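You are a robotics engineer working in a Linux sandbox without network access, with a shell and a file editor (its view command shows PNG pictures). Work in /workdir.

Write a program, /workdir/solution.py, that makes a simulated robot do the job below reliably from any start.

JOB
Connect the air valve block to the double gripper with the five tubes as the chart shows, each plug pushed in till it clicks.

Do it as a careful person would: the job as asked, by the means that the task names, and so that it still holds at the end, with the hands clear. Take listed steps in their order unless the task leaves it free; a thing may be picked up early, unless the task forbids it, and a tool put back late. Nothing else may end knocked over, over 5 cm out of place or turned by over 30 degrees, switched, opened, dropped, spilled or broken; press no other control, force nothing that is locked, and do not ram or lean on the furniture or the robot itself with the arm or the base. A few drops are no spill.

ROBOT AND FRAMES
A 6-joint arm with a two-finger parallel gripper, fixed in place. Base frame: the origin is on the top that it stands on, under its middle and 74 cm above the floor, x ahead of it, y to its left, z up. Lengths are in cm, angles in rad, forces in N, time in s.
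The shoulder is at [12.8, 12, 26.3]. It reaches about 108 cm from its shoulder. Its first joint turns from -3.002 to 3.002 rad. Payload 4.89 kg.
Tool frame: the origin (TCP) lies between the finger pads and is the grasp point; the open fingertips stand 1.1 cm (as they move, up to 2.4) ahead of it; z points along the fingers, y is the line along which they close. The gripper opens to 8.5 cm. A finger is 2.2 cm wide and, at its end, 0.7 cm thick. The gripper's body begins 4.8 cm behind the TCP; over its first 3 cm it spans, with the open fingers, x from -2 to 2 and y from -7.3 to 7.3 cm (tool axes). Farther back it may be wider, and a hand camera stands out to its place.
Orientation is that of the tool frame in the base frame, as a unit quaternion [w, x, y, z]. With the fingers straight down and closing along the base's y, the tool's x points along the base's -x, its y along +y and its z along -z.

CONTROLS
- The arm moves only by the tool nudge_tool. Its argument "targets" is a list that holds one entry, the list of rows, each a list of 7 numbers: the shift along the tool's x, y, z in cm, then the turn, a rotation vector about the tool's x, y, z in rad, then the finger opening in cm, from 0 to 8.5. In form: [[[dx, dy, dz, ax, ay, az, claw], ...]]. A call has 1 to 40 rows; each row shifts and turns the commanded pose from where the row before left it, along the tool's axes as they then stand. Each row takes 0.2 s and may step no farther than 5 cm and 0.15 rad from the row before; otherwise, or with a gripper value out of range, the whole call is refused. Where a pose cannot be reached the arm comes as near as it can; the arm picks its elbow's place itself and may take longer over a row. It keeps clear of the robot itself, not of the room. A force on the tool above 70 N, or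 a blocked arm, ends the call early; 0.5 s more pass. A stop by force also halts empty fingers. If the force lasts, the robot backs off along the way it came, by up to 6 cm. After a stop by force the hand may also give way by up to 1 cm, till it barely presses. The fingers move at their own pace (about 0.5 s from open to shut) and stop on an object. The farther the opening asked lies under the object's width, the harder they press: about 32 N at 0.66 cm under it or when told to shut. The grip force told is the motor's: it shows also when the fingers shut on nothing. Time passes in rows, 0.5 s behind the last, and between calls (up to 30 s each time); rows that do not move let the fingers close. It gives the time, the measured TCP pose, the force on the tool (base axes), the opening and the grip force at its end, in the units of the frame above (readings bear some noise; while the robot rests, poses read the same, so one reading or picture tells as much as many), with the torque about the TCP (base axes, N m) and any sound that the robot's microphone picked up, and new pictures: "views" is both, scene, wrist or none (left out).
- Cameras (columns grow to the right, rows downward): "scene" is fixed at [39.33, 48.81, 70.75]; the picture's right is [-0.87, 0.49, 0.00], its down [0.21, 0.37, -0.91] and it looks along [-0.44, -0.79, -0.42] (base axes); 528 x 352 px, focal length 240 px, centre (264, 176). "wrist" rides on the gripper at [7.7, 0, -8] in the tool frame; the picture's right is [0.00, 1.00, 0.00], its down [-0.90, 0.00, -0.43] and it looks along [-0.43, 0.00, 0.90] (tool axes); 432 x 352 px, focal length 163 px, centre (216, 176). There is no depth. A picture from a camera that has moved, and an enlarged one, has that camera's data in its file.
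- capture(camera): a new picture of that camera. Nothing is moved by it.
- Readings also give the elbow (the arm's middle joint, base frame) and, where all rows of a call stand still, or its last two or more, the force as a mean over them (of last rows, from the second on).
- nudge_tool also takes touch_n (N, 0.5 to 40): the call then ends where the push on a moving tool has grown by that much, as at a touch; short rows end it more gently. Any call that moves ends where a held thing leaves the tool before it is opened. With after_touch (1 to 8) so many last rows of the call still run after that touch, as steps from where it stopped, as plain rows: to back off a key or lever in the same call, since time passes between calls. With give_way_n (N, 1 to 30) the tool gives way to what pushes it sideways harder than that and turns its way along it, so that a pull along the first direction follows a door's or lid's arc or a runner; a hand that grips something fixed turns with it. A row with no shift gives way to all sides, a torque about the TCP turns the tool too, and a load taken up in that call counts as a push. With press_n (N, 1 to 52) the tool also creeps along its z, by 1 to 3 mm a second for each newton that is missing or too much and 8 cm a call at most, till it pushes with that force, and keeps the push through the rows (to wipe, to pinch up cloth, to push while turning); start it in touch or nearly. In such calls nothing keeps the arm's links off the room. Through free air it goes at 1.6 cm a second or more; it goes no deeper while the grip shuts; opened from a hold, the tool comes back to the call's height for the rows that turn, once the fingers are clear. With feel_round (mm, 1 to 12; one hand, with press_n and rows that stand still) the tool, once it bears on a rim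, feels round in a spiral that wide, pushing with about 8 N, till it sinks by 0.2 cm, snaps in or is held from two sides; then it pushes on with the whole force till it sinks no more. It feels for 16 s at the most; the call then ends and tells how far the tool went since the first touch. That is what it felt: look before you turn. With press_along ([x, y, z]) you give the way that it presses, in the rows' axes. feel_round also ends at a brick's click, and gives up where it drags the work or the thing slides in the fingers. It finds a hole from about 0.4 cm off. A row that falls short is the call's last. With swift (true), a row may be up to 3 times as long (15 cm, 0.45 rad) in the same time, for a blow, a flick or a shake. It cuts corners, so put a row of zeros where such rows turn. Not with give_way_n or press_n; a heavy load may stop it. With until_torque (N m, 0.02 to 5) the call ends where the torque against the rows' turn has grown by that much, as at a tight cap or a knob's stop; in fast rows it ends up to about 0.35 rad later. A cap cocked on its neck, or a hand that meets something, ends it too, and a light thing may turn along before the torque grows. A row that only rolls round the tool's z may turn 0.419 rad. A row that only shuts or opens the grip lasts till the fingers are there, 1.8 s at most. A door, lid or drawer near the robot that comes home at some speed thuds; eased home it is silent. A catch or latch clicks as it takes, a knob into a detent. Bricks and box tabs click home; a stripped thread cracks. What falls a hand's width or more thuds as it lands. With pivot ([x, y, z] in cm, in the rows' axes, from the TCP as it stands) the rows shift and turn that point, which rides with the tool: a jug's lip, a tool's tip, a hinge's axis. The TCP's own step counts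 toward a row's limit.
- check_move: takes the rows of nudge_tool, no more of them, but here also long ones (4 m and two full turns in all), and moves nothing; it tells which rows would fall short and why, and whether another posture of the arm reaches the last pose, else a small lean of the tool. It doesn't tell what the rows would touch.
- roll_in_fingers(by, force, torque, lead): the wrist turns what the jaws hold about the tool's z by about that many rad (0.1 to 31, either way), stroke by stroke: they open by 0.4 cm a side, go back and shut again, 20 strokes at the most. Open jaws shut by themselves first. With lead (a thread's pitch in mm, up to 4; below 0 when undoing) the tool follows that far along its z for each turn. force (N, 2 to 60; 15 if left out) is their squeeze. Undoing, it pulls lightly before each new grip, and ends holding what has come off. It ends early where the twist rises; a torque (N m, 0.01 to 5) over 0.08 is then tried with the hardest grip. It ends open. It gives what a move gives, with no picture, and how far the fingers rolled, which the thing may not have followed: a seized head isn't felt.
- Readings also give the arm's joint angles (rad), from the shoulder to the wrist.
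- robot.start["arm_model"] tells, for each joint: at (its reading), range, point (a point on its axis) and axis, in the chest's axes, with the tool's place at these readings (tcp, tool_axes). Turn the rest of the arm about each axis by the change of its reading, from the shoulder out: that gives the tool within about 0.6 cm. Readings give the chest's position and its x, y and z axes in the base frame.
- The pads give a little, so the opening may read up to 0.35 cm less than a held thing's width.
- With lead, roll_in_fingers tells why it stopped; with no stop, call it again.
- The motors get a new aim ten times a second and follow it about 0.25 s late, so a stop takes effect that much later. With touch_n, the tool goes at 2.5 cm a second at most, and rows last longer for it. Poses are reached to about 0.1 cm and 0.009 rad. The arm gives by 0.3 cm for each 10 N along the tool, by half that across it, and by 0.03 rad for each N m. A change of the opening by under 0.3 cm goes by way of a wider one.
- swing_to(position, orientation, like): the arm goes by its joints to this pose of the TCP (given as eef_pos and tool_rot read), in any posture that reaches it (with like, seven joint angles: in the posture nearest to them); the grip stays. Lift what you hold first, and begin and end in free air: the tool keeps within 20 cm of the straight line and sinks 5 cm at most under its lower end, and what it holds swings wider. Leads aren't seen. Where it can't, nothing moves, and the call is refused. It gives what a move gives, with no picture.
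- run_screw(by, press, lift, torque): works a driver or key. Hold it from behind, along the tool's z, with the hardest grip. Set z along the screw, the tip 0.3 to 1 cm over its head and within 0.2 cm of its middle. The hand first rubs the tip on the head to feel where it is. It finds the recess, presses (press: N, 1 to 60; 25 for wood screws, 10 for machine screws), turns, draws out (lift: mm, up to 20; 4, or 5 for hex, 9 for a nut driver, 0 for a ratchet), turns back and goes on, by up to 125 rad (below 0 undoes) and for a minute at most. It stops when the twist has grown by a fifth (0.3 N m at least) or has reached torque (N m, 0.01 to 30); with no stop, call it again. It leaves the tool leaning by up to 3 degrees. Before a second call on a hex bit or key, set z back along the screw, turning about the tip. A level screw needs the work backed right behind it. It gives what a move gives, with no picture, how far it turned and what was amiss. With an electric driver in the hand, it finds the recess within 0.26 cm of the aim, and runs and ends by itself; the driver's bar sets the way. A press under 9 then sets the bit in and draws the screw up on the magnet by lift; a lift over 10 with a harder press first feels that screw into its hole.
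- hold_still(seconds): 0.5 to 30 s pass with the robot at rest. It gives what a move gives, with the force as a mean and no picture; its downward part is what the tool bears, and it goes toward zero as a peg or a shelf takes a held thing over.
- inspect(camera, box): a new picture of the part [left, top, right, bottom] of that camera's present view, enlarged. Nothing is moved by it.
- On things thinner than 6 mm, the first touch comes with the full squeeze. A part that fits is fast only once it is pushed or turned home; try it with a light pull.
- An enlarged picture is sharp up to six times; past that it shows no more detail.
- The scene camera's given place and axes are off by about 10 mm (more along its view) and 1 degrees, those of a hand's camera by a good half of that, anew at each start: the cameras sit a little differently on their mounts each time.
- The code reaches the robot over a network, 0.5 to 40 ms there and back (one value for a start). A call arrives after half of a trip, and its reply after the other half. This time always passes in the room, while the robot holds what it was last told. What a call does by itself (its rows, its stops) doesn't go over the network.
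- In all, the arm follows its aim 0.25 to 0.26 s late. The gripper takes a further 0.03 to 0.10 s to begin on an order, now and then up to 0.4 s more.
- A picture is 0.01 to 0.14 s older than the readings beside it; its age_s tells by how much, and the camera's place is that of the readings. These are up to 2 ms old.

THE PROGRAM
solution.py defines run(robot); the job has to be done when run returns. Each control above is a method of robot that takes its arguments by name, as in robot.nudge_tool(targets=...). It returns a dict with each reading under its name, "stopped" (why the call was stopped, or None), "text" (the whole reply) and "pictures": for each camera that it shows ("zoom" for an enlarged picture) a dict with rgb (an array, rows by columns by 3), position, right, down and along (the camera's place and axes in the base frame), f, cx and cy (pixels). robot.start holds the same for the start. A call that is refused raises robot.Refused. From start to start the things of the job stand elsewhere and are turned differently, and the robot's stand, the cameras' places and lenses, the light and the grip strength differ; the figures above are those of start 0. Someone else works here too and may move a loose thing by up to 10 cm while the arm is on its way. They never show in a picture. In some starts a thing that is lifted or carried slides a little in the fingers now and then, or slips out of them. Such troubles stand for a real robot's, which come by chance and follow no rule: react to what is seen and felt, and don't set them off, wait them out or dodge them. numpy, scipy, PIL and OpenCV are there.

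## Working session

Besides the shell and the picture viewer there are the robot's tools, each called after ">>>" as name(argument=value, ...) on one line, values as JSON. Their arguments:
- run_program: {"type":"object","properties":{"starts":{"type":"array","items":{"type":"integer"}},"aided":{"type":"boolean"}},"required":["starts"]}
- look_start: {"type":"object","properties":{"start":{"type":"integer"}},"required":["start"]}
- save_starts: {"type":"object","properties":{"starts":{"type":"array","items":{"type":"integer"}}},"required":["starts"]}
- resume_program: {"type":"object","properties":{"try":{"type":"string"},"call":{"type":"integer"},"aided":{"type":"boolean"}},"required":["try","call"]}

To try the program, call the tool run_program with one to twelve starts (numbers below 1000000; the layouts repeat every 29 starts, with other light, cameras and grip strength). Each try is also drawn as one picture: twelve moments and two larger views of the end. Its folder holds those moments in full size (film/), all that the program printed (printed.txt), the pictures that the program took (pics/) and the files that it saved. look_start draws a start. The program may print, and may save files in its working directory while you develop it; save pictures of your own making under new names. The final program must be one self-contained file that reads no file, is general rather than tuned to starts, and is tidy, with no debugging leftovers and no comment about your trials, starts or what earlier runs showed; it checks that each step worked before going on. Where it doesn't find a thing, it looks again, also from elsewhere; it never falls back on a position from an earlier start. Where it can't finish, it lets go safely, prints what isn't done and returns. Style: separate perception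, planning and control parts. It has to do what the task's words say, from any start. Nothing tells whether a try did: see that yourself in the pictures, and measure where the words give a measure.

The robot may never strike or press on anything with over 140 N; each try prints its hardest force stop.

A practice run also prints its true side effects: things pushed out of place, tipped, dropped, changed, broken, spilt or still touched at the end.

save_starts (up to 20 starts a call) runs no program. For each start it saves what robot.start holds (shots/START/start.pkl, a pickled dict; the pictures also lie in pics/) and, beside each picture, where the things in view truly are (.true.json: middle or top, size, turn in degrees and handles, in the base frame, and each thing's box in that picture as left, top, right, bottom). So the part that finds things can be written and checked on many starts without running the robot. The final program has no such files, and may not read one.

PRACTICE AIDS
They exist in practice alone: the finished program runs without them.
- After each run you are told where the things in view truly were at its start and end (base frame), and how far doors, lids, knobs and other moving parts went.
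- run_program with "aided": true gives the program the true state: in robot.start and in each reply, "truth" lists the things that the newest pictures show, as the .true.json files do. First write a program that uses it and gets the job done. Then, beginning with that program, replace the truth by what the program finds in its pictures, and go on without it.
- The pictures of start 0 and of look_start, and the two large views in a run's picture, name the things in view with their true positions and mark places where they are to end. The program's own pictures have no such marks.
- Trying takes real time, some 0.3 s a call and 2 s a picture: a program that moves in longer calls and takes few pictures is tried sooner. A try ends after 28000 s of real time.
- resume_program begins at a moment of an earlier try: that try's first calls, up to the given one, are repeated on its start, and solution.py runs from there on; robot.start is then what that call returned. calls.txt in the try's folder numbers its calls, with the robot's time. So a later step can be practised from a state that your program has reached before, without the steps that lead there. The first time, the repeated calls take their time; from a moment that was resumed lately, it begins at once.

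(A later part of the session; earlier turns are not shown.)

```bash
cd /workdir && cat src/b2_survey.py src/b3_read.py
```

```text
# How each colour stands out from the table: log ratios red/green and green/blue, and log brightness.
CONTRASTS = {"red": (0.8, -0.12, -0.16), "green": (-1.2, 0.35, -0.44), "blue": (-1.35, -0.59, -0.3),
             "yellow": (0.12, 0.73, 0.1), "black": (-0.5, -0.2, -0.75)}


def tints(logs):
    return np.stack([logs[..., 0] - logs[..., 1], logs[..., 1] - logs[..., 2], logs.mean(-1)], -1)


def colour_shares(contrast):
    """For each tube colour, how fully (0 to 1) a contrast against the table shows it."""
    weights = np.array([1.0, 1.4, 0.7], np.float32)
    patterns = np.array([CONTRASTS[colour] for colour in COLOURS], np.float32) * weights
    lengths = np.linalg.norm(patterns, axis=1)
    reach = (contrast * weights) @ (patterns.T / lengths)
    shares = np.clip((reach / lengths - 0.3) / 0.35, 0, 1) * (reach == reach.max(-1, keepdims=True))
    return {colour: shares[..., n] for n, colour in enumerate(COLOURS)}


@dataclass
class Plug:
    """The middle of a plug's body and the direction of its stem."""
    colour: str
    centre: np.ndarray
    axis: np.ndarray

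    @property
    def tip(self):
        return self.centre + STEM_TIP * self.axis

    @property
    def across(self):
        return unit(np.cross(UP, self.axis))

    def footprint(self):
        """Points that cover the plug, seen from above."""
        return np.array([self.centre + ahead * self.axis + side * (BODY_RADIUS if abs(ahead) < BODY_HALF else STEM_RADIUS) * self.across
                         for ahead in np.arange(COLLAR_END, STEM_TIP, 0.15) for side in np.linspace(-1, 1, 7)])

    def in_tool(self, pose):
        axes = tool_axes(pose)
        return Plug(self.colour, (self.centre - pose[:3]) @ axes, self.axis @ axes)

    def in_base(self, pose):
        axes = tool_axes(pose)
        return Plug(self.colour, pose[:3] + axes @ self.centre, axes @ self.axis)


class Survey:
    """A map of a part of the table, made from views from above: where each colour lies, and what is bare."""

    def __init__(self, views, frame, outs, alongs, hiding, scale=10, level=0.4):
        self.frame, self.scale, self.corner = frame, scale, np.array([outs[0], alongs[0]])
        self.grid = frame.point(*np.meshgrid(np.arange(*outs, 1 / scale), np.arange(*alongs, 1 / scale), indexing="ij"), level)
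        shape = self.grid.shape[:2]
        contrast, table = np.zeros((*shape, 3), np.float32), np.zeros(shape, bool)
        self.eyes, nearest = np.zeros((*shape, 3)), np.full(shape, np.inf)
        for view in views:
            shown = view.sees(self.grid) & (view.sample(self.grid, view.unhidden(hiding)) > 0.99)
            if shown.mean() < 0.02:
                continue
            rgb = view.sample(self.grid)
            usual = np.median(rgb[shown], axis=0)
            rgb[~shown] = usual
            ground = tints(log_colour(cv2.medianBlur(rgb.astype(np.uint8), 6 * scale + 1)))
            distance = np.where(shown, np.linalg.norm(self.grid - view.eye, axis=2), np.inf)
            distance += 20 / (1 + ndimage.distance_transform_edt(shown) / scale) ** 2
            better = distance < nearest
            contrast[better] = (tints(log_colour(rgb)) - ground)[better]
            table[better] = (ground - tints(log_colour(usual)))[better][:, 1] > -0.1
            self.eyes[better], nearest[better] = view.eye, distance[better]
        self.seen = np.isfinite(nearest)
        self.inland = ndimage.distance_transform_edt(table & self.seen) / scale
        self.contrast = contrast
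        self.shares = colour_shares(contrast)

    def cells(self, points):
        """Row and column for each point, kept within the map."""
        index = np.round((self.frame.local(points)[..., :2] - self.corner) * self.scale).astype(int)
        return tuple(np.moveaxis(np.clip(index, 0, np.array(self.seen.shape) - 1), -1, 0))

    def mean_in(self, image, places, angles, low, high, half_width):
        """Means of a map's image over rectangles that reach from 'low' to 'high' ahead of these cells."""
        ahead, aside = combinations(np.linspace(low, high, 7), np.linspace(-half_width, half_width, 5))
        cosine, sine = np.cos(angles)[:, None] * self.scale, np.sin(angles)[:, None] * self.scale
        rows, columns = places[:, :1] + ahead * cosine - aside * sine, places[:, 1:] + ahead * sine + aside * cosine
        return cv2.remap(image, columns.astype(np.float32), rows.astype(np.float32), cv2.INTER_LINEAR).mean(1)

    def plugs(self, colour):
        """The plugs of a colour that lie on the table, the most distinct first."""
        share, found = self.shares[colour], []
        dark = np.clip(-self.contrast[..., 2] / 0.7, 0, 1)
        metal = np.clip(-self.contrast[..., 1] / 0.15, 0, 1) * np.clip(1.2 - dark, 0, 1)
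        steps = np.linspace(-0.6, 0.6, 9) * self.scale
        trials = np.array(list(itertools.product(steps, steps, np.arange(0, 2 * np.pi, np.pi / 18))))
        for peak in peaks(cv2.GaussianBlur(share, None, 0.45 * self.scale), 0.5, 2 * self.scale + 1)[:12]:
            places, angles = peak + trials[:, :2], trials[:, 2]
            parts = [(1.6, share, -1.05, 1.05, 0.5), (-1.5, share, -1.1, 1.7, 1.0), (-0.3, share, 1.6, 2.4, 0.2),
                     (0.3, metal, 1.6, 2.4, 0.2), (0.2, dark, -1.65, -1.4, 0.25), (0.3, share, -3.6, -1.9, 0.25)]
            score = sum(weight * self.mean_in(image, places, angles, *box) for weight, image, *box in parts)
            best = score.argmax()
            place = self.frame.point(*(self.corner + places[best] / self.scale), self.grid[0, 0, 2])
            eye = self.eyes[tuple(peak)]
            centre = place + (eye - place) * (BODY_RADIUS - place[2]) / (eye[2] - place[2])
            found.append((score[best], Plug(colour, centre, heading(self.frame.angle + angles[best]))))
        found.sort(key=lambda item: -item[0])
        return [plug for n, (score, plug) in enumerate(found)
                if score > 0.85 and all(np.linalg.norm(plug.centre - other.centre) > 1.3 for _, other in found[:n])]

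    def places(self, colours, level=0.5):
        """The points of the map that show one of these colours.  Black must be darker than a shadow."""
        return self.grid[self.mask(colours, level)]

    def mask(self, colours, level):
        return np.any([self.shares[colour] > level + 0.35 * (colour == "black") for colour in colours], axis=0)

    def clearance(self, colours):
        """For each cell, how far it is from these colours."""
        return ndimage.distance_transform_edt(~self.mask(colours, 0.2)) / self.scale

    def tube(self, colour):
        """Points about 1 cm apart on the tube of a colour, and the tube's bearing at each."""
        share = cv2.GaussianBlur(self.shares[colour], None, 0.15 * self.scale)
        slope = np.gradient(share, axis=0) + 1j * np.gradient(share, axis=1)
        grain, strength = (ndimage.gaussian_filter(image, 0.8 * self.scale) for image in (slope ** 2, np.abs(slope) ** 2))
        crest = share > np.maximum(0.85 * ndimage.maximum_filter(share, self.scale // 2 * 2 + 1), 0.5 if colour == "black" else 0.25)
        thin = cv2.GaussianBlur(share, None, 0.5 * self.scale) < 0.45
        cells = np.argwhere(crest & thin & (np.abs(grain) > 0.7 * strength))
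        _, group, counts = np.unique(cells // self.scale, axis=0, return_inverse=True, return_counts=True)
        middles = np.column_stack([np.bincount(group.ravel(), index) / counts for index in cells.T])[counts >= self.scale]
        bearings = np.angle(grain[tuple(np.round(middles).astype(int).T)]) / 2 + np.pi / 2 + self.frame.angle
        return self.frame.point(*(self.corner + middles / self.scale).T, TUBE_RADIUS), bearings


def plug_outline(eye):
    """Points on a plug's visible outline and the outline's direction there.

    All is in the plug's own axes: the stem's direction, the side that faces the eye, and across."""
    points, tangents = [], []
    parts = (COLLAR_END, -BODY_HALF, COLLAR_RADIUS), (-BODY_HALF, BODY_HALF, BODY_RADIUS), (BODY_HALF, STEM_TIP, STEM_RADIUS)
    for low, high, radius in parts:
        towards = radius ** 2 / eye[1]
        for place, side in itertools.product(np.arange(low + 0.1, high - 0.08, 0.1), (-1, 1)):
            points.append((place, towards, side * np.sqrt(radius ** 2 - towards ** 2)))
            tangents.append((1, 0, 0))
    for place, radius in (COLLAR_END, 0.33), (-BODY_HALF, 0.6), (BODY_HALF, 0.6), (STEM_TIP, 0.19):
        half = np.pi if place * (eye[0] - place) > 0 else 0.0
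        for angle in half + np.arcsin(np.linspace(-0.9, 0.9, int(radius * 30))):
            points.append((place, radius * np.cos(angle), radius * np.sin(angle)))
            tangents.append((0, -np.sin(angle), np.cos(angle)))
    points, tangents = np.array(points), np.array(tangents)
    rays = points[:, None] + (eye - points[:, None]) * np.linspace(0, 3, 30)[:, None] / np.linalg.norm(eye)
    hidden = np.any([(rays[..., 0] > low + 0.03) & (rays[..., 0] < high - 0.03) & (np.hypot(rays[..., 1], rays[..., 2]) < radius - 0.05)
                     for low, high, radius in parts], axis=(0, 2))
    return points[~hidden], tangents[~hidden]


def plug_axes(centres, axes, eye):
    """For each plug the rows: the stem's direction, the side that faces the eye, and across."""
    across = np.cross(axes, eye - centres)
    across /= np.linalg.norm(across, axis=-1, keepdims=True)
    return np.stack([axes, np.cross(across, axes), across], -2)


def fit_plug(view, guess, shifts, turns):
    """Fits a plug's outline to the edges in a view.

    The plug may lie off the guess by up to each of the 'shifts', and its axis by up to each of the 'turns'.
    Returns the plug and how well (0 to 1) its outline is borne out."""
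    moves = np.array([*shifts, *turns])
    shifting = np.arange(len(moves)) < len(shifts)
    pixels_per_cm = view.focal / np.linalg.norm(guess.centre - view.eye)
    random, elite, best = np.random.default_rng(0), np.zeros((1, len(moves))), guess
    for blur, spread in (0.09, 1.0), (0.06, 0.3), (0.04, 0.15), (0.025, 0.07), (0.025, 0.03):
        gap = max(blur * pixels_per_cm, 1.0)
        image = cv2.GaussianBlur(np.sqrt(view.rgb.astype(np.float32)), None, 0.8 * gap)
        points, tangents = plug_outline(plug_axes(best.centre, best.axis, view.eye) @ (view.eye - best.centre))
        noise = random.uniform(-spread, spread, (3000 if spread == 1 else 1200, len(moves)))
        trials = np.concatenate([elite, np.clip(elite[random.integers(len(elite), size=len(noise))] + noise, -1, 1)])
        centres = guess.centre + (trials * shifting) @ moves
        axes = guess.axis + (trials * ~shifting) @ moves
        axes /= np.linalg.norm(axes, axis=1, keepdims=True)
        frames = plug_axes(centres, axes, view.eye)
        pixels = view.pixel(centres[:, None] + points @ frames)
        run = view.pixel(centres[:, None] + (points + 0.02 * tangents) @ frames) - pixels
        normals = gap * run[..., ::-1] * (1, -1) / (np.linalg.norm(run, axis=2, keepdims=True) + 1e-9)
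        step = np.linalg.norm(view.read(pixels + normals, image) - view.read(pixels - normals, image), axis=2)
        support = (step / (step + 1.5)).mean(1)
        order = np.argsort(0.02 * np.linalg.norm(trials, axis=1) - support)[:25]
        elite, best = trials[order], Plug(guess.colour, centres[order[0]], axes[order[0]])
    return best, support[order[0]]


def frame_from_tubes(survey, base):
    """A guess of where the blocks stand: the tubes lie side by side in front of them.  None if none are seen."""
    tubes = [survey.tube(colour) for colour in ("red", "green", "yellow")]
    if min(len(points) for points, _ in tubes) < 8:
        return None
    points, bearings = (np.concatenate(part) for part in zip(*tubes))
    fellows = np.linalg.norm(points[:, None] - points, axis=2) < 25
    kept = fellows[fellows.sum(1).argmax()]
    for _ in range(3):
        frame = Frame(points[kept].mean(0) * [1, 1, 0], np.angle(np.exp(2j * bearings[kept]).sum()) / 2 + np.pi / 2)
        out, along, _ = frame.local(points).T
        kept = (np.abs(out) < 16) & (np.abs(along) < 45)
    if kept.sum() < 40:
        return None
    centre = frame.point(0, np.percentile(along[kept], (3, 97)).mean(), 0)
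    angle = bearing(frame.out * np.sign(frame.out @ (centre - base)))
    return Frame(centre - 11 * heading(angle), angle)


def lettering(views, block):
    """The share of ink towards the sides of a block's port labels: words have some there, digits have none."""
    shares = []
    aside, height = np.meshgrid(np.r_[-1.4:-0.7:15j, 0.7:1.4:15j], np.linspace(6.75, 7.45, 10))
    for view, port in itertools.product(views, block.ports()):
        points = port * [1, 1, 0] + aside[..., None] * block.along + height[..., None] * UP
        if view.sees(points).all():
            bright = log_colour(view.sample(points)).mean(2)
            shares.append(np.mean(bright < np.percentile(bright, 90) - 0.3))
    return np.median(shares)


def read_chart(view, work):
    """The colours of the chart's lines from top to bottom, at their left and at their right ends; None if unclear."""
    scale = 12
    slope = np.arange(36, 0, -1 / scale)[:, None]
    grid = work.point(-15 - 0.35 * slope, np.arange(-60, 60, 1 / scale), 0.94 * slope)
    rgb = view.sample(grid)
    paper = cv2.medianBlur(cv2.dilate(rgb, np.ones((scale, scale))).astype(np.uint8), 4 * scale + 1)
    redder, yellower, brighter = np.moveaxis(tints(log_colour(rgb)) - tints(log_colour(paper)), -1, 0)
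    shown = view.sees(grid) & (view.sample(grid, view.unhidden([])) > 0.99)
    masks = {"red": (redder > 0.55) & (yellower < 0.3), "green": (redder < -0.4) & (yellower > 0.12),
             "blue": (redder < -0.4) & (yellower < -0.2), "yellow": (redder > -0.1) & (yellower > 0.5)}
    masks = {colour: ndimage.binary_opening(mask & shown, iterations=2) for colour, mask in masks.items()}
    together = np.min([ndimage.uniform_filter(mask.astype(np.float32), 14 * scale) for mask in masks.values()], axis=0)
    if together.max() < 0.005:
        return None
    middle, ends = np.argwhere(together > 0.9 * together.max()).mean(0), []
    for mask in masks.values():
        cells = np.argwhere(mask)
        cells = cells[(np.abs(cells - middle) < np.array([12, 9]) * scale).all(1)]
        left, right = np.percentile(cells[:, 1], (22, 78))
        ends.append([np.median(cells[cells[:, 1] <= left], axis=0), np.median(cells[cells[:, 1] >= right], axis=0)])
    stroke = ndimage.grey_opening(-brighter, (scale // 4, scale))
    columns = [order_with_black(dict(zip(masks, places)), stroke) for places in zip(*ends)]
    return None if None in columns else columns


def order_with_black(places, stroke):
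    """Puts four coloured line ends in order, with black in the free row that shows a dark stroke; None if unclear."""
    order = sorted(places, key=lambda colour: places[colour][0])
    cells, darkness = np.array([places[colour] for colour in order]), np.zeros(5)
    for gap in range(5):
        rows = np.delete(np.arange(5), gap)
        step, first = np.polyfit(rows, cells, 1)
        if np.abs(first[0] + rows * step[0] - cells[:, 0]).max() < 0.15 * step[0]:
            spots = first + np.outer(gap + np.linspace(-0.3, 0.3, 13), step)
            darkness[gap] = ndimage.map_coordinates(stroke, spots.T, order=1).max()
    gap = darkness.argmax()
    return order[:gap] + ["black"] + order[gap:] if darkness[gap] > np.sort(darkness)[-2] + 0.4 else None
```

```bash
cd /workdir && cat src/c_kin.py src/d_cell.py
```

```text
# ----------------------------------------------------------------------------- planning

class Kinematics:
    """Closed-form joint angles and link places of the arm, elbow up."""

    def __init__(self, start):
        model = start["arm_model"]
        chest, axes = np.array(start["chest position"]), np.array(start["chest axes"])
        points = chest + np.array(model["point"]) @ axes
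        across = np.array(model["axis"][1]) @ axes
        forward = np.cross(across, UP)
        self.base = points[0]
        _, shoulder, _, elbow, knuckle, wrist, _ = (points - self.base) @ np.column_stack([forward, across, UP])
        self.sides = shoulder[1], elbow[1], wrist[1]
        self.upper = np.linalg.norm(elbow[::2])
        self.fore = np.linalg.norm((knuckle - elbow)[::2])
        bend = np.array(model["axis"][5]) @ axes
        tool_z = np.array(model["tool_axes"][2]) @ axes
        tcp = chest + np.array(model["tcp"]) @ axes
        self.hand = (tcp - points[5]) @ tool_z
        self.wrist = abs((tcp - points[5]) @ bend)
        self.limits = np.array(model["range"])[[0, 1, 3, 4, 5, 6]]

    def solve(self, poses):
        """For an array of poses: joint angles, slack to the nearest limit, and spheres round the links."""
        axes = tool_axes(poses)
        tool_x, tool_z = axes[:, :, 0], axes[:, :, 2]
        centre = poses[:, :3] - self.hand * tool_z - self.base
        radius = np.hypot(centre[:, 0], centre[:, 1])
        swing = np.arctan2(centre[:, 1], centre[:, 0]) - np.arcsin(np.minimum(self.sides[2] / radius, 1))
        forward = np.column_stack([np.cos(swing), np.sin(swing), 0 * swing])
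        across = np.cross(UP, forward)
        bend = np.cross(across, tool_z)
        sine = np.linalg.norm(bend, axis=1)
        bend /= sine[:, None]
        knuckle = centre + self.wrist * bend
        ahead, height = (knuckle * forward).sum(1), knuckle[:, 2]
        span = np.hypot(ahead, height)
        fold = np.arccos(np.clip((span ** 2 - self.upper ** 2 - self.fore ** 2) / (2 * self.upper * self.fore), -1, 1))
        lift = np.arctan2(ahead, height) - np.arctan2(self.fore * np.sin(fold), self.upper + self.fore * np.cos(fold))
        pitch = lift + fold - np.arctan2(-(bend * forward).sum(1), -bend[:, 2]) + np.pi / 2
        joints = np.column_stack([
            swing, lift, fold, wrap(pitch - np.pi / 2) + np.pi / 2, np.arctan2(sine, (across * tool_z).sum(1)),
            np.arctan2((np.cross(bend, tool_x) * tool_z).sum(1), (bend * tool_x).sum(1))])
        slack = np.minimum(joints - self.limits[:, 0], self.limits[:, 1] - joints).min(1)
        slack = np.min([slack, fold - 0.3, sine - 0.3, (radius - self.sides[2] - 3) / 10], axis=0)

        elbow = self.upper * (np.sin(lift)[:, None] * forward + np.cos(lift)[:, None] * UP)
        near = knuckle + (self.sides[1] - self.sides[2]) * across
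        links = [(self.sides[0] * across, elbow + self.sides[0] * across, 6.0, 7),
                 (elbow + self.sides[1] * across, near, 4.3, 10),
                 (near - 1.5 * across, knuckle, 4.3, 4),
                 (knuckle + 1.5 * bend, centre, 4.3, 4),
                 (centre - 1.5 * tool_z, centre + 10 * tool_z, 4.4, 4)]
        centres = [a + share * (b - a) for a, b, _, count in links for share in np.linspace(0, 1, count)]
        radii = [size for _, _, size, count in links for _ in range(count)]
        return joints, slack, np.stack(centres, 1) + self.base, np.array(radii)

    def unwind(self, poses):
        """The same pose or poses, with the yaw on the turn that the last joint can reach."""
        poses = np.array(poses, float)
        rows = poses.reshape(-1, 6)
        joints = self.solve(rows)[0]
        rows[:, 3] += 2 * np.pi * np.round((joints[:, 0] - joints[:, 5] - rows[:, 3]) / (2 * np.pi))
        return poses


def hand_spheres(opening):
    """Rows of (x, y, z, radius) in the tool frame that cover the fingers, the gripper and its camera."""
    tip, inner = tip_reach(opening), opening / 2
    knuckle = np.array([5.7 + 0.075 * opening, -6.4 - 0.25 * opening])
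    joint = np.array([inner + 2.5, tip - 5.1])
    finger = [(0.73, inner + 0.37, tip - back, 0.37) for back in (0.37, 1.2, 2.0)]
    finger += [(0.6, inner + 0.9, tip - 2.7, 0.6), (0.65, inner + 1.3, tip - 3.9, 0.7)]
    finger += [(0.6, *(joint + share * (knuckle - joint)), 0.75) for share in (0, 0.33, 0.67, 1)]
    finger += [(1.0, inner * 0.7 + 0.8, -3.4, 1.0)]
    spheres = [(sx * x, sy * y, z, r) for x, y, z, r in finger for sx in (-1, 1) for sy in (-1, 1)]
    spheres += [(0, y, -6.6, 2.0) for y in (-2.3, 0, 2.3)] + [(0, 0, -10.4, 4.0), (0, 0, -13, 4.3)]
    spheres += [(-3.9, 0, -8.2, 1.8), (-3.9, 0, -10.4, 1.8), (8.3, 0, -9.3, 2.5), (5.4, 0, -10.8, 1.6)]
    return np.array(spheres)


class Workcell:
    """What the arm must keep clear of, and routes that do so."""

    def __init__(self, start):
        self.kinematics = Kinematics(start)
        self.stand = Frame(np.array(start["chest position"]) * [1, 1, 0], bearing(start["chest axes"][0]))
        self.boxes, self.hiding = [], []
        self.outward = np.zeros(3)
        self.load = np.zeros((0, 4))
        self.leash = np.zeros(3), np.inf
        camera = start["pictures"]["wrist"]
        w, x, y, z = start["tool_rot"]
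        axes = Rotation.from_quat([x, y, z, w]).as_matrix()
        self.eye_in_tool = (np.array(camera["position"]) - start["eef_pos"]) @ axes
        self.camera_tilt = float(np.arccos(camera["along"] @ axes[:, 2]))

    def set_unexplored(self):
        """Before anything is found, everything up to the chart's height counts as occupied."""
        self.boxes = [(self.stand, (-200, -200, 0), (200, 200, 27))]

    def set_guess(self, work):
        self.boxes = [(work, (-60, -80, 0), (9, 80, 22)), (work, (-60, -80, 0), (-10, 80, 27))]
        self.outward = work.out

    def set_blocks(self, work, blocks, tops):
        """'tops' gives the half width and the height of what stands on each block."""
        self.boxes = [(self.stand, (-16, -21.5, 0), (16, 12.5, 10.2))]
        for block, (half, height) in zip(blocks, tops):
            self.boxes += [(block, (-BLOCK_DEPTH, -BLOCK_HALF, 0), (0, BLOCK_HALF, BLOCK_HEIGHT)),
                           (block, (-BLOCK_DEPTH, -BLOCK_HALF - 1.9, 0), (0.2, BLOCK_HALF + 1.9, 0.55)),
                           (block, (-BLOCK_DEPTH, -half, 0), (-2.35, half, height))]
        self.hiding = [(frame, np.array(low) - 0.2, np.array(high) + 0.15) for frame, low, high in self.boxes]
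        self.boxes += [(work, (-60, -60, 0), (front, 20, height)) for front, height in ((-20, 27), (-16, 20), (-11, 12))]
        self.outward = work.out

    def set_load(self, held=None, anchor=None, length=np.inf):
        """Takes account of a plug in the hand, and of a tube that ties the hand to an anchor."""
        self.load = np.array([[*held.tip, STEM_RADIUS]]) if held else np.zeros((0, 4))
        self.leash = (np.zeros(3), np.inf) if anchor is None else (anchor, length)

    def is_leashed(self):
        return np.isfinite(self.leash[1])

    def distance(self, points):
        """How far points are from the fixed things on the table."""
        nearest = np.full(points.shape[:-1], np.inf)
        for frame, low, high in self.boxes:
            local = frame.local(points)
            beyond = np.maximum(np.array(low) - local, local - np.array(high))
            nearest = np.minimum(nearest, np.linalg.norm(np.maximum(beyond, 0), axis=-1) + np.minimum(beyond.max(-1), 0))
        return nearest

    def margin(self, poses, opening):
        """For each pose the room (cm) left round the hand and arm; negative where it cannot be taken."""
        poses = np.atleast_2d(poses)
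        joints, slack, links, link_radii = self.kinematics.solve(poses)
        spheres = np.concatenate([hand_spheres(opening), self.load])
        hand = poses[:, None, :3] + np.einsum("nij,kj->nki", tool_axes(poses), spheres[:, :3])
        bulky = spheres[:, 3] > 1.2
        body = np.concatenate([hand[:, bulky], links[:, -8:]], 1)
        body_radii = np.r_[spheres[bulky, 3], link_radii[-8:]]
        column = self.kinematics.base + np.outer([-16, -8, 0], UP)
        trunk = np.concatenate([links[:, :7], np.broadcast_to(column, (len(poses), 3, 3))], 1)
        trunk_radii = np.r_[link_radii[:7], 8.0, 7.0, 7.0]

        def gap(first, first_radii, second, second_radii):
            apart = np.linalg.norm(first[:, :, None] - second[:, None], axis=3)
            return (apart - first_radii[:, None] - second_radii).min((1, 2))

        room = np.min([
            (self.distance(hand) - spheres[:, 3]).min(1),
            (self.distance(links[:, 7:]) - link_radii[7:]).min(1) - 1.0,
            (hand[:, bulky, 2] - spheres[bulky, 3]).min(1),
            (links[..., 2] - link_radii).min(1) - 3.0,
            4 * gap(np.concatenate([body, links[:, 14:21]], 1), np.r_[body_radii, link_radii[14:21]], trunk, trunk_radii) - 3,
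            4 * gap(hand[:, bulky], spheres[bulky, 3], links[:, 7:17], link_radii[7:17]) - 1], axis=0)
        wound = np.abs(joints[:, 0] - joints[:, 5] - poses[:, 3]) > np.pi / 2
        taut = np.linalg.norm(poses[:, :3] - self.leash[0], axis=1) > self.leash[1]
        return np.where((slack < 0.04) | wound | taut, -10.0, room)

    def route(self, start, goal, opening, room=1.0):
        """Via poses from start to goal, the goal included; None if no way is found."""
        ends = self.margin([start, goal], opening)
        if ends[1] < 0:
            return None
        for outward, rise in itertools.product((0, 6, 14), (None, 0, 5, 11, 18, 26)):
            vias = []
            if rise is not None:
                height = max(start[2], goal[2]) + rise
                vias = [shifted(pose, outward * self.outward + (height - pose[2]) * UP) for pose in (start, goal)]
            elif outward:
                continue
            stops = [start, *vias, goal]
            path = np.concatenate([interpolate(a, b, 1.5, 0.08) for a, b in zip(stops, stops[1:])])
            from_ends = np.linalg.norm(path[:, None, :3] - np.array([start[:3], goal[:3]]), axis=2)
            needed = np.minimum(room, (ends - 0.15 + 0.1 * from_ends).min(1))
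            if (self.margin(path, opening) >= needed).all():
                return stops[1:]
        return None

    def view_poses(self, eye, target, facing=None, sides=(1, -1)):
        """Poses that put the camera at 'eye' with the target in the part of its picture above the fingers."""
        toward = target - eye
        facing = bearing(toward) if facing is None else facing
        slant = np.arctan2(toward @ heading(facing), -toward[2])
        for side, above in itertools.product(sides, (0.35, 0.2, 0.5)):
            yaw = facing + (np.pi if side > 0 else 0.0)
            yield self.kinematics.unwind(pose_placing(self.eye_in_tool, eye, yaw, self.camera_tilt + side * slant - above))
```

```bash
cd /workdir && cat src/e_plan.py src/f_arm.py
```

```text
@dataclass(eq=False)
class End:
    """One end of a tube, and the port that it belongs in."""
    colour: str
    block: Block
    port: np.ndarray
    name: str
    other: "End" = field(default=None, repr=False)
    plug: Plug = None
    seated: bool = False
    misses: int = 0     # failed tries since the plug was last moved
    turns: int = 0      # all tries
    pinched: list = field(default_factory=list)     # where the tube has been pinched

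    @property
    def anchor(self):
        return self.other.port if self.other.seated else None


@dataclass(frozen=True)
class Grip:
    """A way to take a lying plug by its body."""
    side: int       # 1: the camera is over the stem, -1: over the tube
    rake: float     # how far the fingers point forward
    roll: float     # how far the hand is tilted about the plug's axis
    depth: float    # how far the fingertips reach past the plug's axis
    opening: float

    FRONT = BODY_HALF - 0.3     # the fingers stay behind the front of the body

    def held(self, colour):
        """The plug in the tool frame."""
        sine, cosine = np.sin(self.rake), np.cos(self.rake)
        forward, down = np.array([self.side * cosine, 0, sine]), np.array([-self.side * sine, 0, cosine])
        ahead = FINGER_HALF * cosine + tip_reach(0) * sine - self.FRONT
        below = FINGER_HALF * sine + tip_reach(0) * cosine - self.depth
        return Plug(colour, ahead * forward + below * down, forward)

    def pose(self, plug):
        yaw = bearing(plug.axis) + (np.pi if self.side > 0 else 0.0)
        return pose_placing(self.held(plug.colour).centre, plug.centre, yaw, self.side * self.rake, self.roll)

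    def hindrance(self, ahead, aside, tall):
        """How many of these points round the plug, of these heights, the fingers would meet."""
        corner = self.FRONT - 2 * FINGER_HALF * np.cos(self.rake)
        rise = np.maximum((ahead - corner) * np.tan(self.rake), (corner - ahead) / np.tan(self.rake + 0.1))
        underside = BODY_RADIUS - self.depth + np.maximum(rise - 0.05, 0) - self.side * aside * np.sin(self.roll)
        swept = (ahead < self.FRONT + 0.1) & (np.abs(aside) < self.opening / 2 + FINGER_THICK + 0.1)
        return np.sum(swept & (underside < tall))


def make_grips(styles, tilts):
    return [Grip(side, rake, roll, depth, opening) for roll, depth in tilts for opening in (2.6, 2.0) for side, rake in styles]


DOCKING_STYLES = (-1, 0.25), (1, 0.62), (1, 0.72), (-1, 0.45)
DOCKING_GRIPS = make_grips(DOCKING_STYLES, [(0, 0.55), (0.1, 0.38), (-0.1, 0.38)])
MOVING_GRIPS = make_grips([(-1, 0.0), (1, 0.0), (-1, 0.25), (1, 0.25)],
                          [(0, 0.55), (0.1, 0.38), (-0.1, 0.38), (0, 0.24), (0.2, 0.22), (-0.2, 0.22)])


def drawn_back(pose, distance):
    """A grasping pose drawn back from the table, the way that its fingers are tilted."""
    return shifted(pose, distance * (np.cos(pose[5]) * UP - np.sin(pose[5]) * heading(pose[3] + np.pi / 2)))


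def level_pose(held, place, direction, like):
    """The pose, with a yaw near that of 'like', that holds a plug level with its middle at a place."""
    side = np.sign(held.axis[0])
    yaw = like[..., 3] + wrap(bearing(direction) + (np.pi if side > 0 else 0.0) - like[..., 3])
    return pose_placing(held.centre, place, yaw, side * np.arctan2(held.axis[2], abs(held.axis[0])))


def docking_pose(held, end, gap, like):
    """The pose that holds a plug square to its port, with its tip a gap in front of it."""
    return level_pose(held, end.port + (gap + STEM_TIP) * end.block.out, -end.block.out, like)


class Planner:
    """Chooses what to do next, where to take hold, and where to lay things down."""

    def __init__(self, cell, work, ends):
        self.cell, self.work, self.ends = cell, work, ends

    def along(self, point):
        return self.work.local(point)[..., 1]

    def assign(self, survey):
        """Gives each unseated end its plug: the left plug of a tube goes to the left port."""
        for end in self.ends:
            end.plug = None
        for colour in COLOURS:
            ends = sorted((end for end in self.ends if end.colour == colour and not end.seated), key=lambda end: self.along(end.port))
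            plugs = [plug for plug in survey.plugs(colour) if not self.is_seated(plug, survey)][:len(ends)]
            if len(plugs) == 1:
                ends = [min(ends, key=lambda end: np.linalg.norm(end.port - plugs[0].centre))]
            for end, plug in zip(ends, sorted(plugs, key=lambda plug: self.along(plug.centre))):
                end.plug = plug

    def is_seated(self, plug, survey):
        """Whether what looks like a lying plug is one that sits in its port."""
        sight = unit(survey.eyes[survey.cells(plug.centre)] - plug.centre)
        return any(np.linalg.norm(np.cross(end.port + 1.5 * end.block.out - plug.centre, sight)) < 1.8
                   for end in self.ends if end.seated and (end.colour == plug.colour or plug.colour == "black"))

    def overhang(self, end, points):
        """How likely it is that this end's tube, once plugged in, arches over each of the points."""
        out = self.work.local(points)[..., 0]
        inward = (self.along(points) - self.along(end.port)) * np.sign(self.along(end.other.port) - self.along(end.port))
        arch = (inward > -3.5) & (inward < 3.5 + 0.25 * out)
        bow = (inward > 0) & (np.abs(self.along(points)) < 22) & (out > 14)
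        return np.maximum(arch, 0.4 * bow)

    def choose(self, survey):
        """The next end to work on, and whether to 'connect' it, 'move' its plug or 'drag' its tube clear."""
        loose, options = [end for end in self.ends if not end.seated], []
        for end in loose:
            cost = 3.0 * end.misses + 0.5 * end.turns
            if end.plug is None:
                options.append((cost + 30, end, "drag"))
                continue
            offside = abs(self.along(end.plug.centre))
            cost += 0.02 * offside + 10 * (offside > 28)
            covers = sum(self.overhang(end, other.plug.centre) for other in loose if other is not end and other.plug)
            if end.misses < 2 and self.grasp(survey, end, DOCKING_GRIPS):
                options.append((cost + 6 * covers + 1, end, "connect"))
                if offside < 28 and end.turns == 0 and not any(other.seated for other in self.ends):
                    options.append((cost + 6, end, "move"))
            elif end.misses % 4 < 3 and self.grasp(survey, end, MOVING_GRIPS):
                options.append((cost + 2 * (offside > 28), end, "move"))
            else:
                options.append((cost + 4 * (offside > 28) - 1, end, "drag"))
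        return min(options, key=lambda option: option[0])[1:]

    def obstacles(self, survey, end):
        """What lies round an end's plug: how far ahead and aside, and how tall.  None if it is covered."""
        plug, parts = end.plug, []
        for colour in COLOURS:
            if colour != end.colour:
                ahead, aside = ((survey.places([colour]) - plug.centre) @ np.array([plug.axis, plug.across]).T).T
                if np.sum((np.abs(ahead) < 1.0) & (np.abs(aside) < 0.4)) > 0.12 * survey.scale ** 2:
                    return None
                beside = np.abs(aside) > (0.95 if colour == "black" else 0.75)
                parts.append((ahead[beside], aside[beside], np.full(beside.sum(), 2 * TUBE_RADIUS)))
        for other in self.ends:
            if other.plug and other is not end:
                ahead, aside = ((other.plug.footprint() - plug.centre) @ np.array([plug.axis, plug.across]).T).T
                parts.append((ahead, aside, np.full(len(ahead), 2 * BODY_RADIUS)))
        return np.concatenate(parts, axis=1)

    def grasp(self, survey, end, grips):
        """The first of these grips that is free for an end's plug, with its pose; None if there is none."""
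        obstacles = self.obstacles(survey, end)
        if obstacles is None:
            return None
        for grip in grips:
            if grip.hindrance(*obstacles) <= 0.06 * survey.scale ** 2:
                pose = self.cell.kinematics.unwind(grip.pose(end.plug))
                poses = [pose, drawn_back(pose, 2), drawn_back(pose, 5)]
                if grips is DOCKING_GRIPS:
                    poses += [docking_pose(grip.held(end.colour), end, gap, pose) for gap in (-1.4, 4)]
                if self.cell.margin(poses, grip.opening).min() > 0.15:
                    return grip, pose
        return None

    def lying_cost(self, survey, end, centres, axes):
        """How badly an end's plug would lie at each of these places; 100 or more where it must not lie."""
        clearance = survey.clearance([colour for colour in COLOURS if colour != end.colour])
        room = np.min([clearance[survey.cells(centres + ahead * axes)] + spare
                       for ahead, spare in ((-1.3, 0), (0, 0), (1, 0), (2.6, 1))], axis=0)
        cost = 2 * np.maximum(3.0 - room, 0) ** 2 + 100 * (survey.inland[survey.cells(centres)] < 3)
        cost += 2 * np.max([self.overhang(other, centres) for other in self.ends if other is not end], axis=0)
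        if end.other.seated:
            cost += 100 * (np.linalg.norm(centres - end.anchor - 6 * self.work.out, axis=1) > TUBE_LENGTH - 7)
        elif end.other.plug:
            cost += 0.3 * np.maximum(np.linalg.norm(centres - end.other.plug.centre, axis=1) - TUBE_LENGTH - 7, 0)
        return cost

    def laying_pose(self, survey, end, held, pose):
        """Where to lay down the plug that the hand holds at this pose, so that it can be taken to its port."""
        outward = np.sign(self.along(end.port) - self.along(end.other.port))
        out, along, turn = combinations(np.arange(4, 20, 0.75), np.arange(-12, 44, 1.5), (0, 0.45, 0.9))
        centres = self.work.point(out, outward * along, BODY_RADIUS)
        axes = heading(self.work.angle + outward * (np.pi / 2 + turn))
        way = np.linalg.norm((centres - held.in_base(pose).centre)[:, :2], axis=1)
        cost = self.lying_cost(survey, end, centres, axes) + 0.08 * way + 0.5 * turn + 5 * (way < 2) + 0.25 * np.maximum(26 - along, 0)
        best = np.argsort(cost)[:600]
        places = Plug(end.colour, centres[best], axes[best])
        usable = np.zeros(len(best), bool)
        for grip in DOCKING_GRIPS[:2]:
            poses = self.cell.kinematics.unwind(grip.pose(places))
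            docks = docking_pose(grip.held(end.colour), end, 4, poses)
            usable |= np.minimum(self.cell.margin(poses, grip.opening), self.cell.margin(docks, grip.opening)) > 1.0
        goals = level_pose(held, places.centre, places.axis, pose)
        free = np.minimum(self.cell.margin(goals, 2.6), self.cell.margin(shifted(goals, 4 * UP), 2.6)) > 0.5
        cost = cost[best] + 20 * ~usable + 100 * ~free
        if cost.min() >= 100:
            raise Failure(f"there is no place to lay the plug for {end.name}")
        return goals[cost.argmin()]

    def pinch(self, survey, end):
        """A pose that pinches the tube near an end, and the way from there to that end."""
        points, bearings = survey.tube(end.colour)
        far_end = end.other.plug.centre if end.other.plug else end.other.port
        if len(points) < 10:
            raise Failure(f"the {end.colour} tube is not seen")
        from_far_end = np.linalg.norm(points - far_end, axis=1)
        tail = end.plug.centre if end.plug else points[np.argsort(from_far_end)[-3]]
        length = np.linalg.norm(points - tail, axis=1)
        lying = (from_far_end > 18) | (length < 10) | (not end.other.seated)
        n, skew, flip, lean = combinations(np.flatnonzero(lying & (length > 3.5) & (length < 48)),
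                                           (0, 0.3, -0.3, 0.6, -0.6), (0, np.pi), (0, 0.15, -0.15, 0.3, -0.3))
        yaw = bearings[n] + skew + flip
        clearance = survey.clearance([colour for colour in COLOURS if colour != end.colour])
        room = np.min([clearance[survey.cells(points[n] + ahead * heading(yaw) + aside * heading(yaw + np.pi / 2))]
                       for ahead in (-0.8, 0, 0.8) for aside in np.linspace(-1.4, 1.4, 7)], axis=0)
        cost = 0.15 * length[n] + 2 * np.abs(skew) + 3 * np.abs(lean) + 8 * np.maximum(0.6 - room, 0)
        cost += 3 * np.any([np.linalg.norm(points[n] - tried, axis=1) < 2 for tried in [tail, *end.pinched]], axis=0)
        corner = np.column_stack([-np.clip(4 * lean, -0.7, 0.7), 0 * lean, np.full(len(n), tip_reach(0))])
        lowest = 0.07 + (FINGER_HALF - np.abs(corner[:, 0])) * np.abs(np.sin(lean))
        poses = self.cell.kinematics.unwind(pose_placing(corner, points[n] + np.outer(lowest - TUBE_RADIUS, UP), yaw, lean))
        room = np.min([self.cell.margin(shifted(poses, height * UP), PINCH_OPENING) for height in (0, 4)], axis=0)
        cost += 2 * np.maximum(0.8 - room, 0) + 100 * (room < 0.05)
        if not np.any(cost < 100):
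            raise Failure(f"the {end.colour} tube cannot be reached")
        best = cost.argmin()
        return poses[best], points[n[best]], (tail - points[n[best]]) * [1, 1, 0]

    def drag_goal(self, survey, end, pose, point, lever):
        """Where to lay a pinched tube, so that the plug at the end of the lever comes to lie clear."""
        outward = np.sign(self.along(end.port) - self.along(end.other.port))
        length = np.linalg.norm(lever)
        out, along, share = combinations(np.arange(6, 19.5, 1.0), np.arange(-6, 10, 1.5), (1, 0.5, 0))
        turn = share * np.clip(wrap(self.work.angle + outward * (np.pi / 2 - 0.15) - bearing(lever)), -0.8, 0.8)
        places = self.work.point(out, self.along(point) + outward * along, TUBE_RADIUS)
        axes = heading(bearing(lever) + turn)
        way = np.linalg.norm(places - point, axis=1)
        cost = self.lying_cost(survey, end, places + min(length, 8) * axes, axes) * min(1.0, 8 / length) ** 2
        cost += 0.08 * way + 1 - share + 0.1 * length * np.abs(along) / 8 + 5 * (way < 4) + np.maximum(min(7 + 0.5 * length, 17) - out, 0)
        goals = pose_placing((point - pose[:3]) @ tool_axes(pose), places + 0.3 * UP, pose[3] + turn, pose[4])
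        cost += 100 * (np.minimum(self.cell.margin(goals, PINCH_OPENING), self.cell.margin(shifted(goals, 6 * UP), PINCH_OPENING)) < 0.5)
        if end.other.seated:
            cost += 100 * (np.linalg.norm(places - end.anchor, axis=1) > TUBE_LENGTH - length - 2)
        if cost.min() >= 100:
            raise Failure(f"there is no way to draw the {end.colour} tube clear")
        return goals[cost.argmin()]


# ----------------------------------------------------------------------------- control

class Arm:
    """Moves the hand through poses and keeps track of the commanded and the measured one."""

    def __init__(self, robot, cell):
        self.robot, self.cell = robot, cell
        self.opening = WIDE_OPEN
        self.mount = np.zeros(6)
        self.read(robot.start)
        self.commanded = self.pose.copy()

    def read(self, reply):
        self.reply = reply
        w, x, y, z = reply["tool_rot"]
        self.axes = Rotation.from_quat([x, y, z, w]).as_matrix()
        self.pose = self.cell.kinematics.unwind(pose_of(reply["eef_pos"], self.axes))
        self.position = self.pose[:3]
        self.force = np.array(reply.get("mean force", reply["force"]), float)
        self.width = reply["grip_width"]

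    def heard(self, *sounds):
        return any(line.startswith("heard") and sound in line for line in self.reply["text"].splitlines() for sound in sounds)

    def move(self, *stops, opening=None, step=3.0, turn=0.13, rest=0, **options):
        """Goes through the poses on straight lines.  True if the move was made in full."""
        self.opening = self.opening if opening is None else float(opening)
        stops = [self.commanded, *stops]
        path = np.concatenate([[stops[0]]] + [interpolate(a, b, step, turn) for a, b in zip(stops, stops[1:])])
        path = np.concatenate([path] + [path[-1:]] * rest)
        for first in range(0, len(path) - 1, 40):
            part = path[first:first + 41]
            axes = tool_axes(part)
            shifts = np.einsum("nji,nj->ni", axes[:-1], np.diff(part[:, :3], axis=0))
            turns = Rotation.from_matrix(axes[:-1].transpose(0, 2, 1) @ axes[1:]).as_rotvec()
            rows = np.column_stack([shifts, turns, np.full(len(shifts), self.opening)])
            self.read(self.robot.nudge_tool(targets=[rows.tolist()], **options))
            if self.reply["stopped"] or "out of reach" in self.reply["text"]:
                self.commanded = self.pose.copy()
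                return False
            self.commanded = part[-1].copy()
        if np.linalg.norm(self.position - self.commanded[:3]) > 0.7 + 0.03 * np.linalg.norm(self.force):
            self.commanded = self.pose.copy()
            return False
        return True

    def shift(self, offset, **options):
        return self.move(shifted(self.commanded, offset), **options)

    def settle(self, goal, tolerance=0.06):
        """Corrects the commanded pose till the fingertips are where this pose has them."""
        tips = np.array([0, 0, tip_reach(0)])
        for _ in range(3):
            error = goal[:3] + tool_axes(goal) @ tips - self.position - self.axes @ tips
            if np.linalg.norm(error) < tolerance:
                break
            self.move(shifted(self.commanded, error), rest=1)

    def grip(self, opening):
        self.move(self.commanded, opening=opening)

    def travel(self, goal, opening=None, **options):
        """Goes to a pose by a free route.  False, with no move, if there is none."""
        route = self.cell.route(self.commanded, goal, max(self.width, opening or 0))
        if route is None:
            return False
        if not self.move(*route, opening=opening, rest=1, **options):
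            raise Failure("a move was cut short: " + str(self.reply["stopped"] or "out of reach"))
        return True

    def go(self, goal, opening=None, **options):
        if not self.travel(goal, opening, **options):
            raise Failure("there is no free way for the arm")

    def aim(self, eye, target, **options):
        """Brings the camera to 'eye', looking at a target.  False if that cannot be done."""
        return any(self.travel(pose, WIDE_OPEN) for pose in self.cell.view_poses(eye, target, **options))

    def lower(self, goal, force=7.0):
        """Comes down gently to a pose.  Returns how far above it the hand has met something."""
        self.move(goal, step=0.4, rest=1, touch_n=force)
        return self.position[2] - goal[2]

    def feel_for_hole(self, direction, width):
        """Presses lightly along a direction of the tool and feels round in a spiral of this width."""
        self.read(self.robot.nudge_tool(targets=[[[0, 0, 0, 0, 0, 0, self.opening]] * 3], press_n=9,
                                        press_along=direction.tolist(), feel_round=10 * width))
        self.commanded = self.pose.copy()

    def camera(self):
        """The wrist camera as it stands now, without a picture."""
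        first = self.robot.start["pictures"]["wrist"]
        w, x, y, z = self.robot.start["tool_rot"]
        turn = self.axes @ Rotation.from_quat([x, y, z, w]).as_matrix().T
        now = {name: turn @ first[name] for name in ("right", "down", "along")}
        return View({**first, **now, "position": self.position + self.axes @ self.cell.eye_in_tool}, self.mount)

    def look(self, points, most=6.0):
        """A picture of the wrist camera, enlarged as far as these points allow."""
        camera = self.camera()
        pixels = np.clip(camera.pixel(np.reshape(points, (-1, 3))), 0, camera.size)
        low, high = pixels.min(0), pixels.max(0)
        size = camera.size * min(1.0, max(((high - low) / camera.size).max(), 1 / most))
        corner = np.clip((low + high - size) / 2, 0, camera.size - size)
        box = [int(v) for v in (*corner, *np.minimum(np.ceil(corner + size), camera.size))]
        return View(self.robot.inspect(camera="wrist", box=box)["pictures"]["zoom"], self.mount)
```

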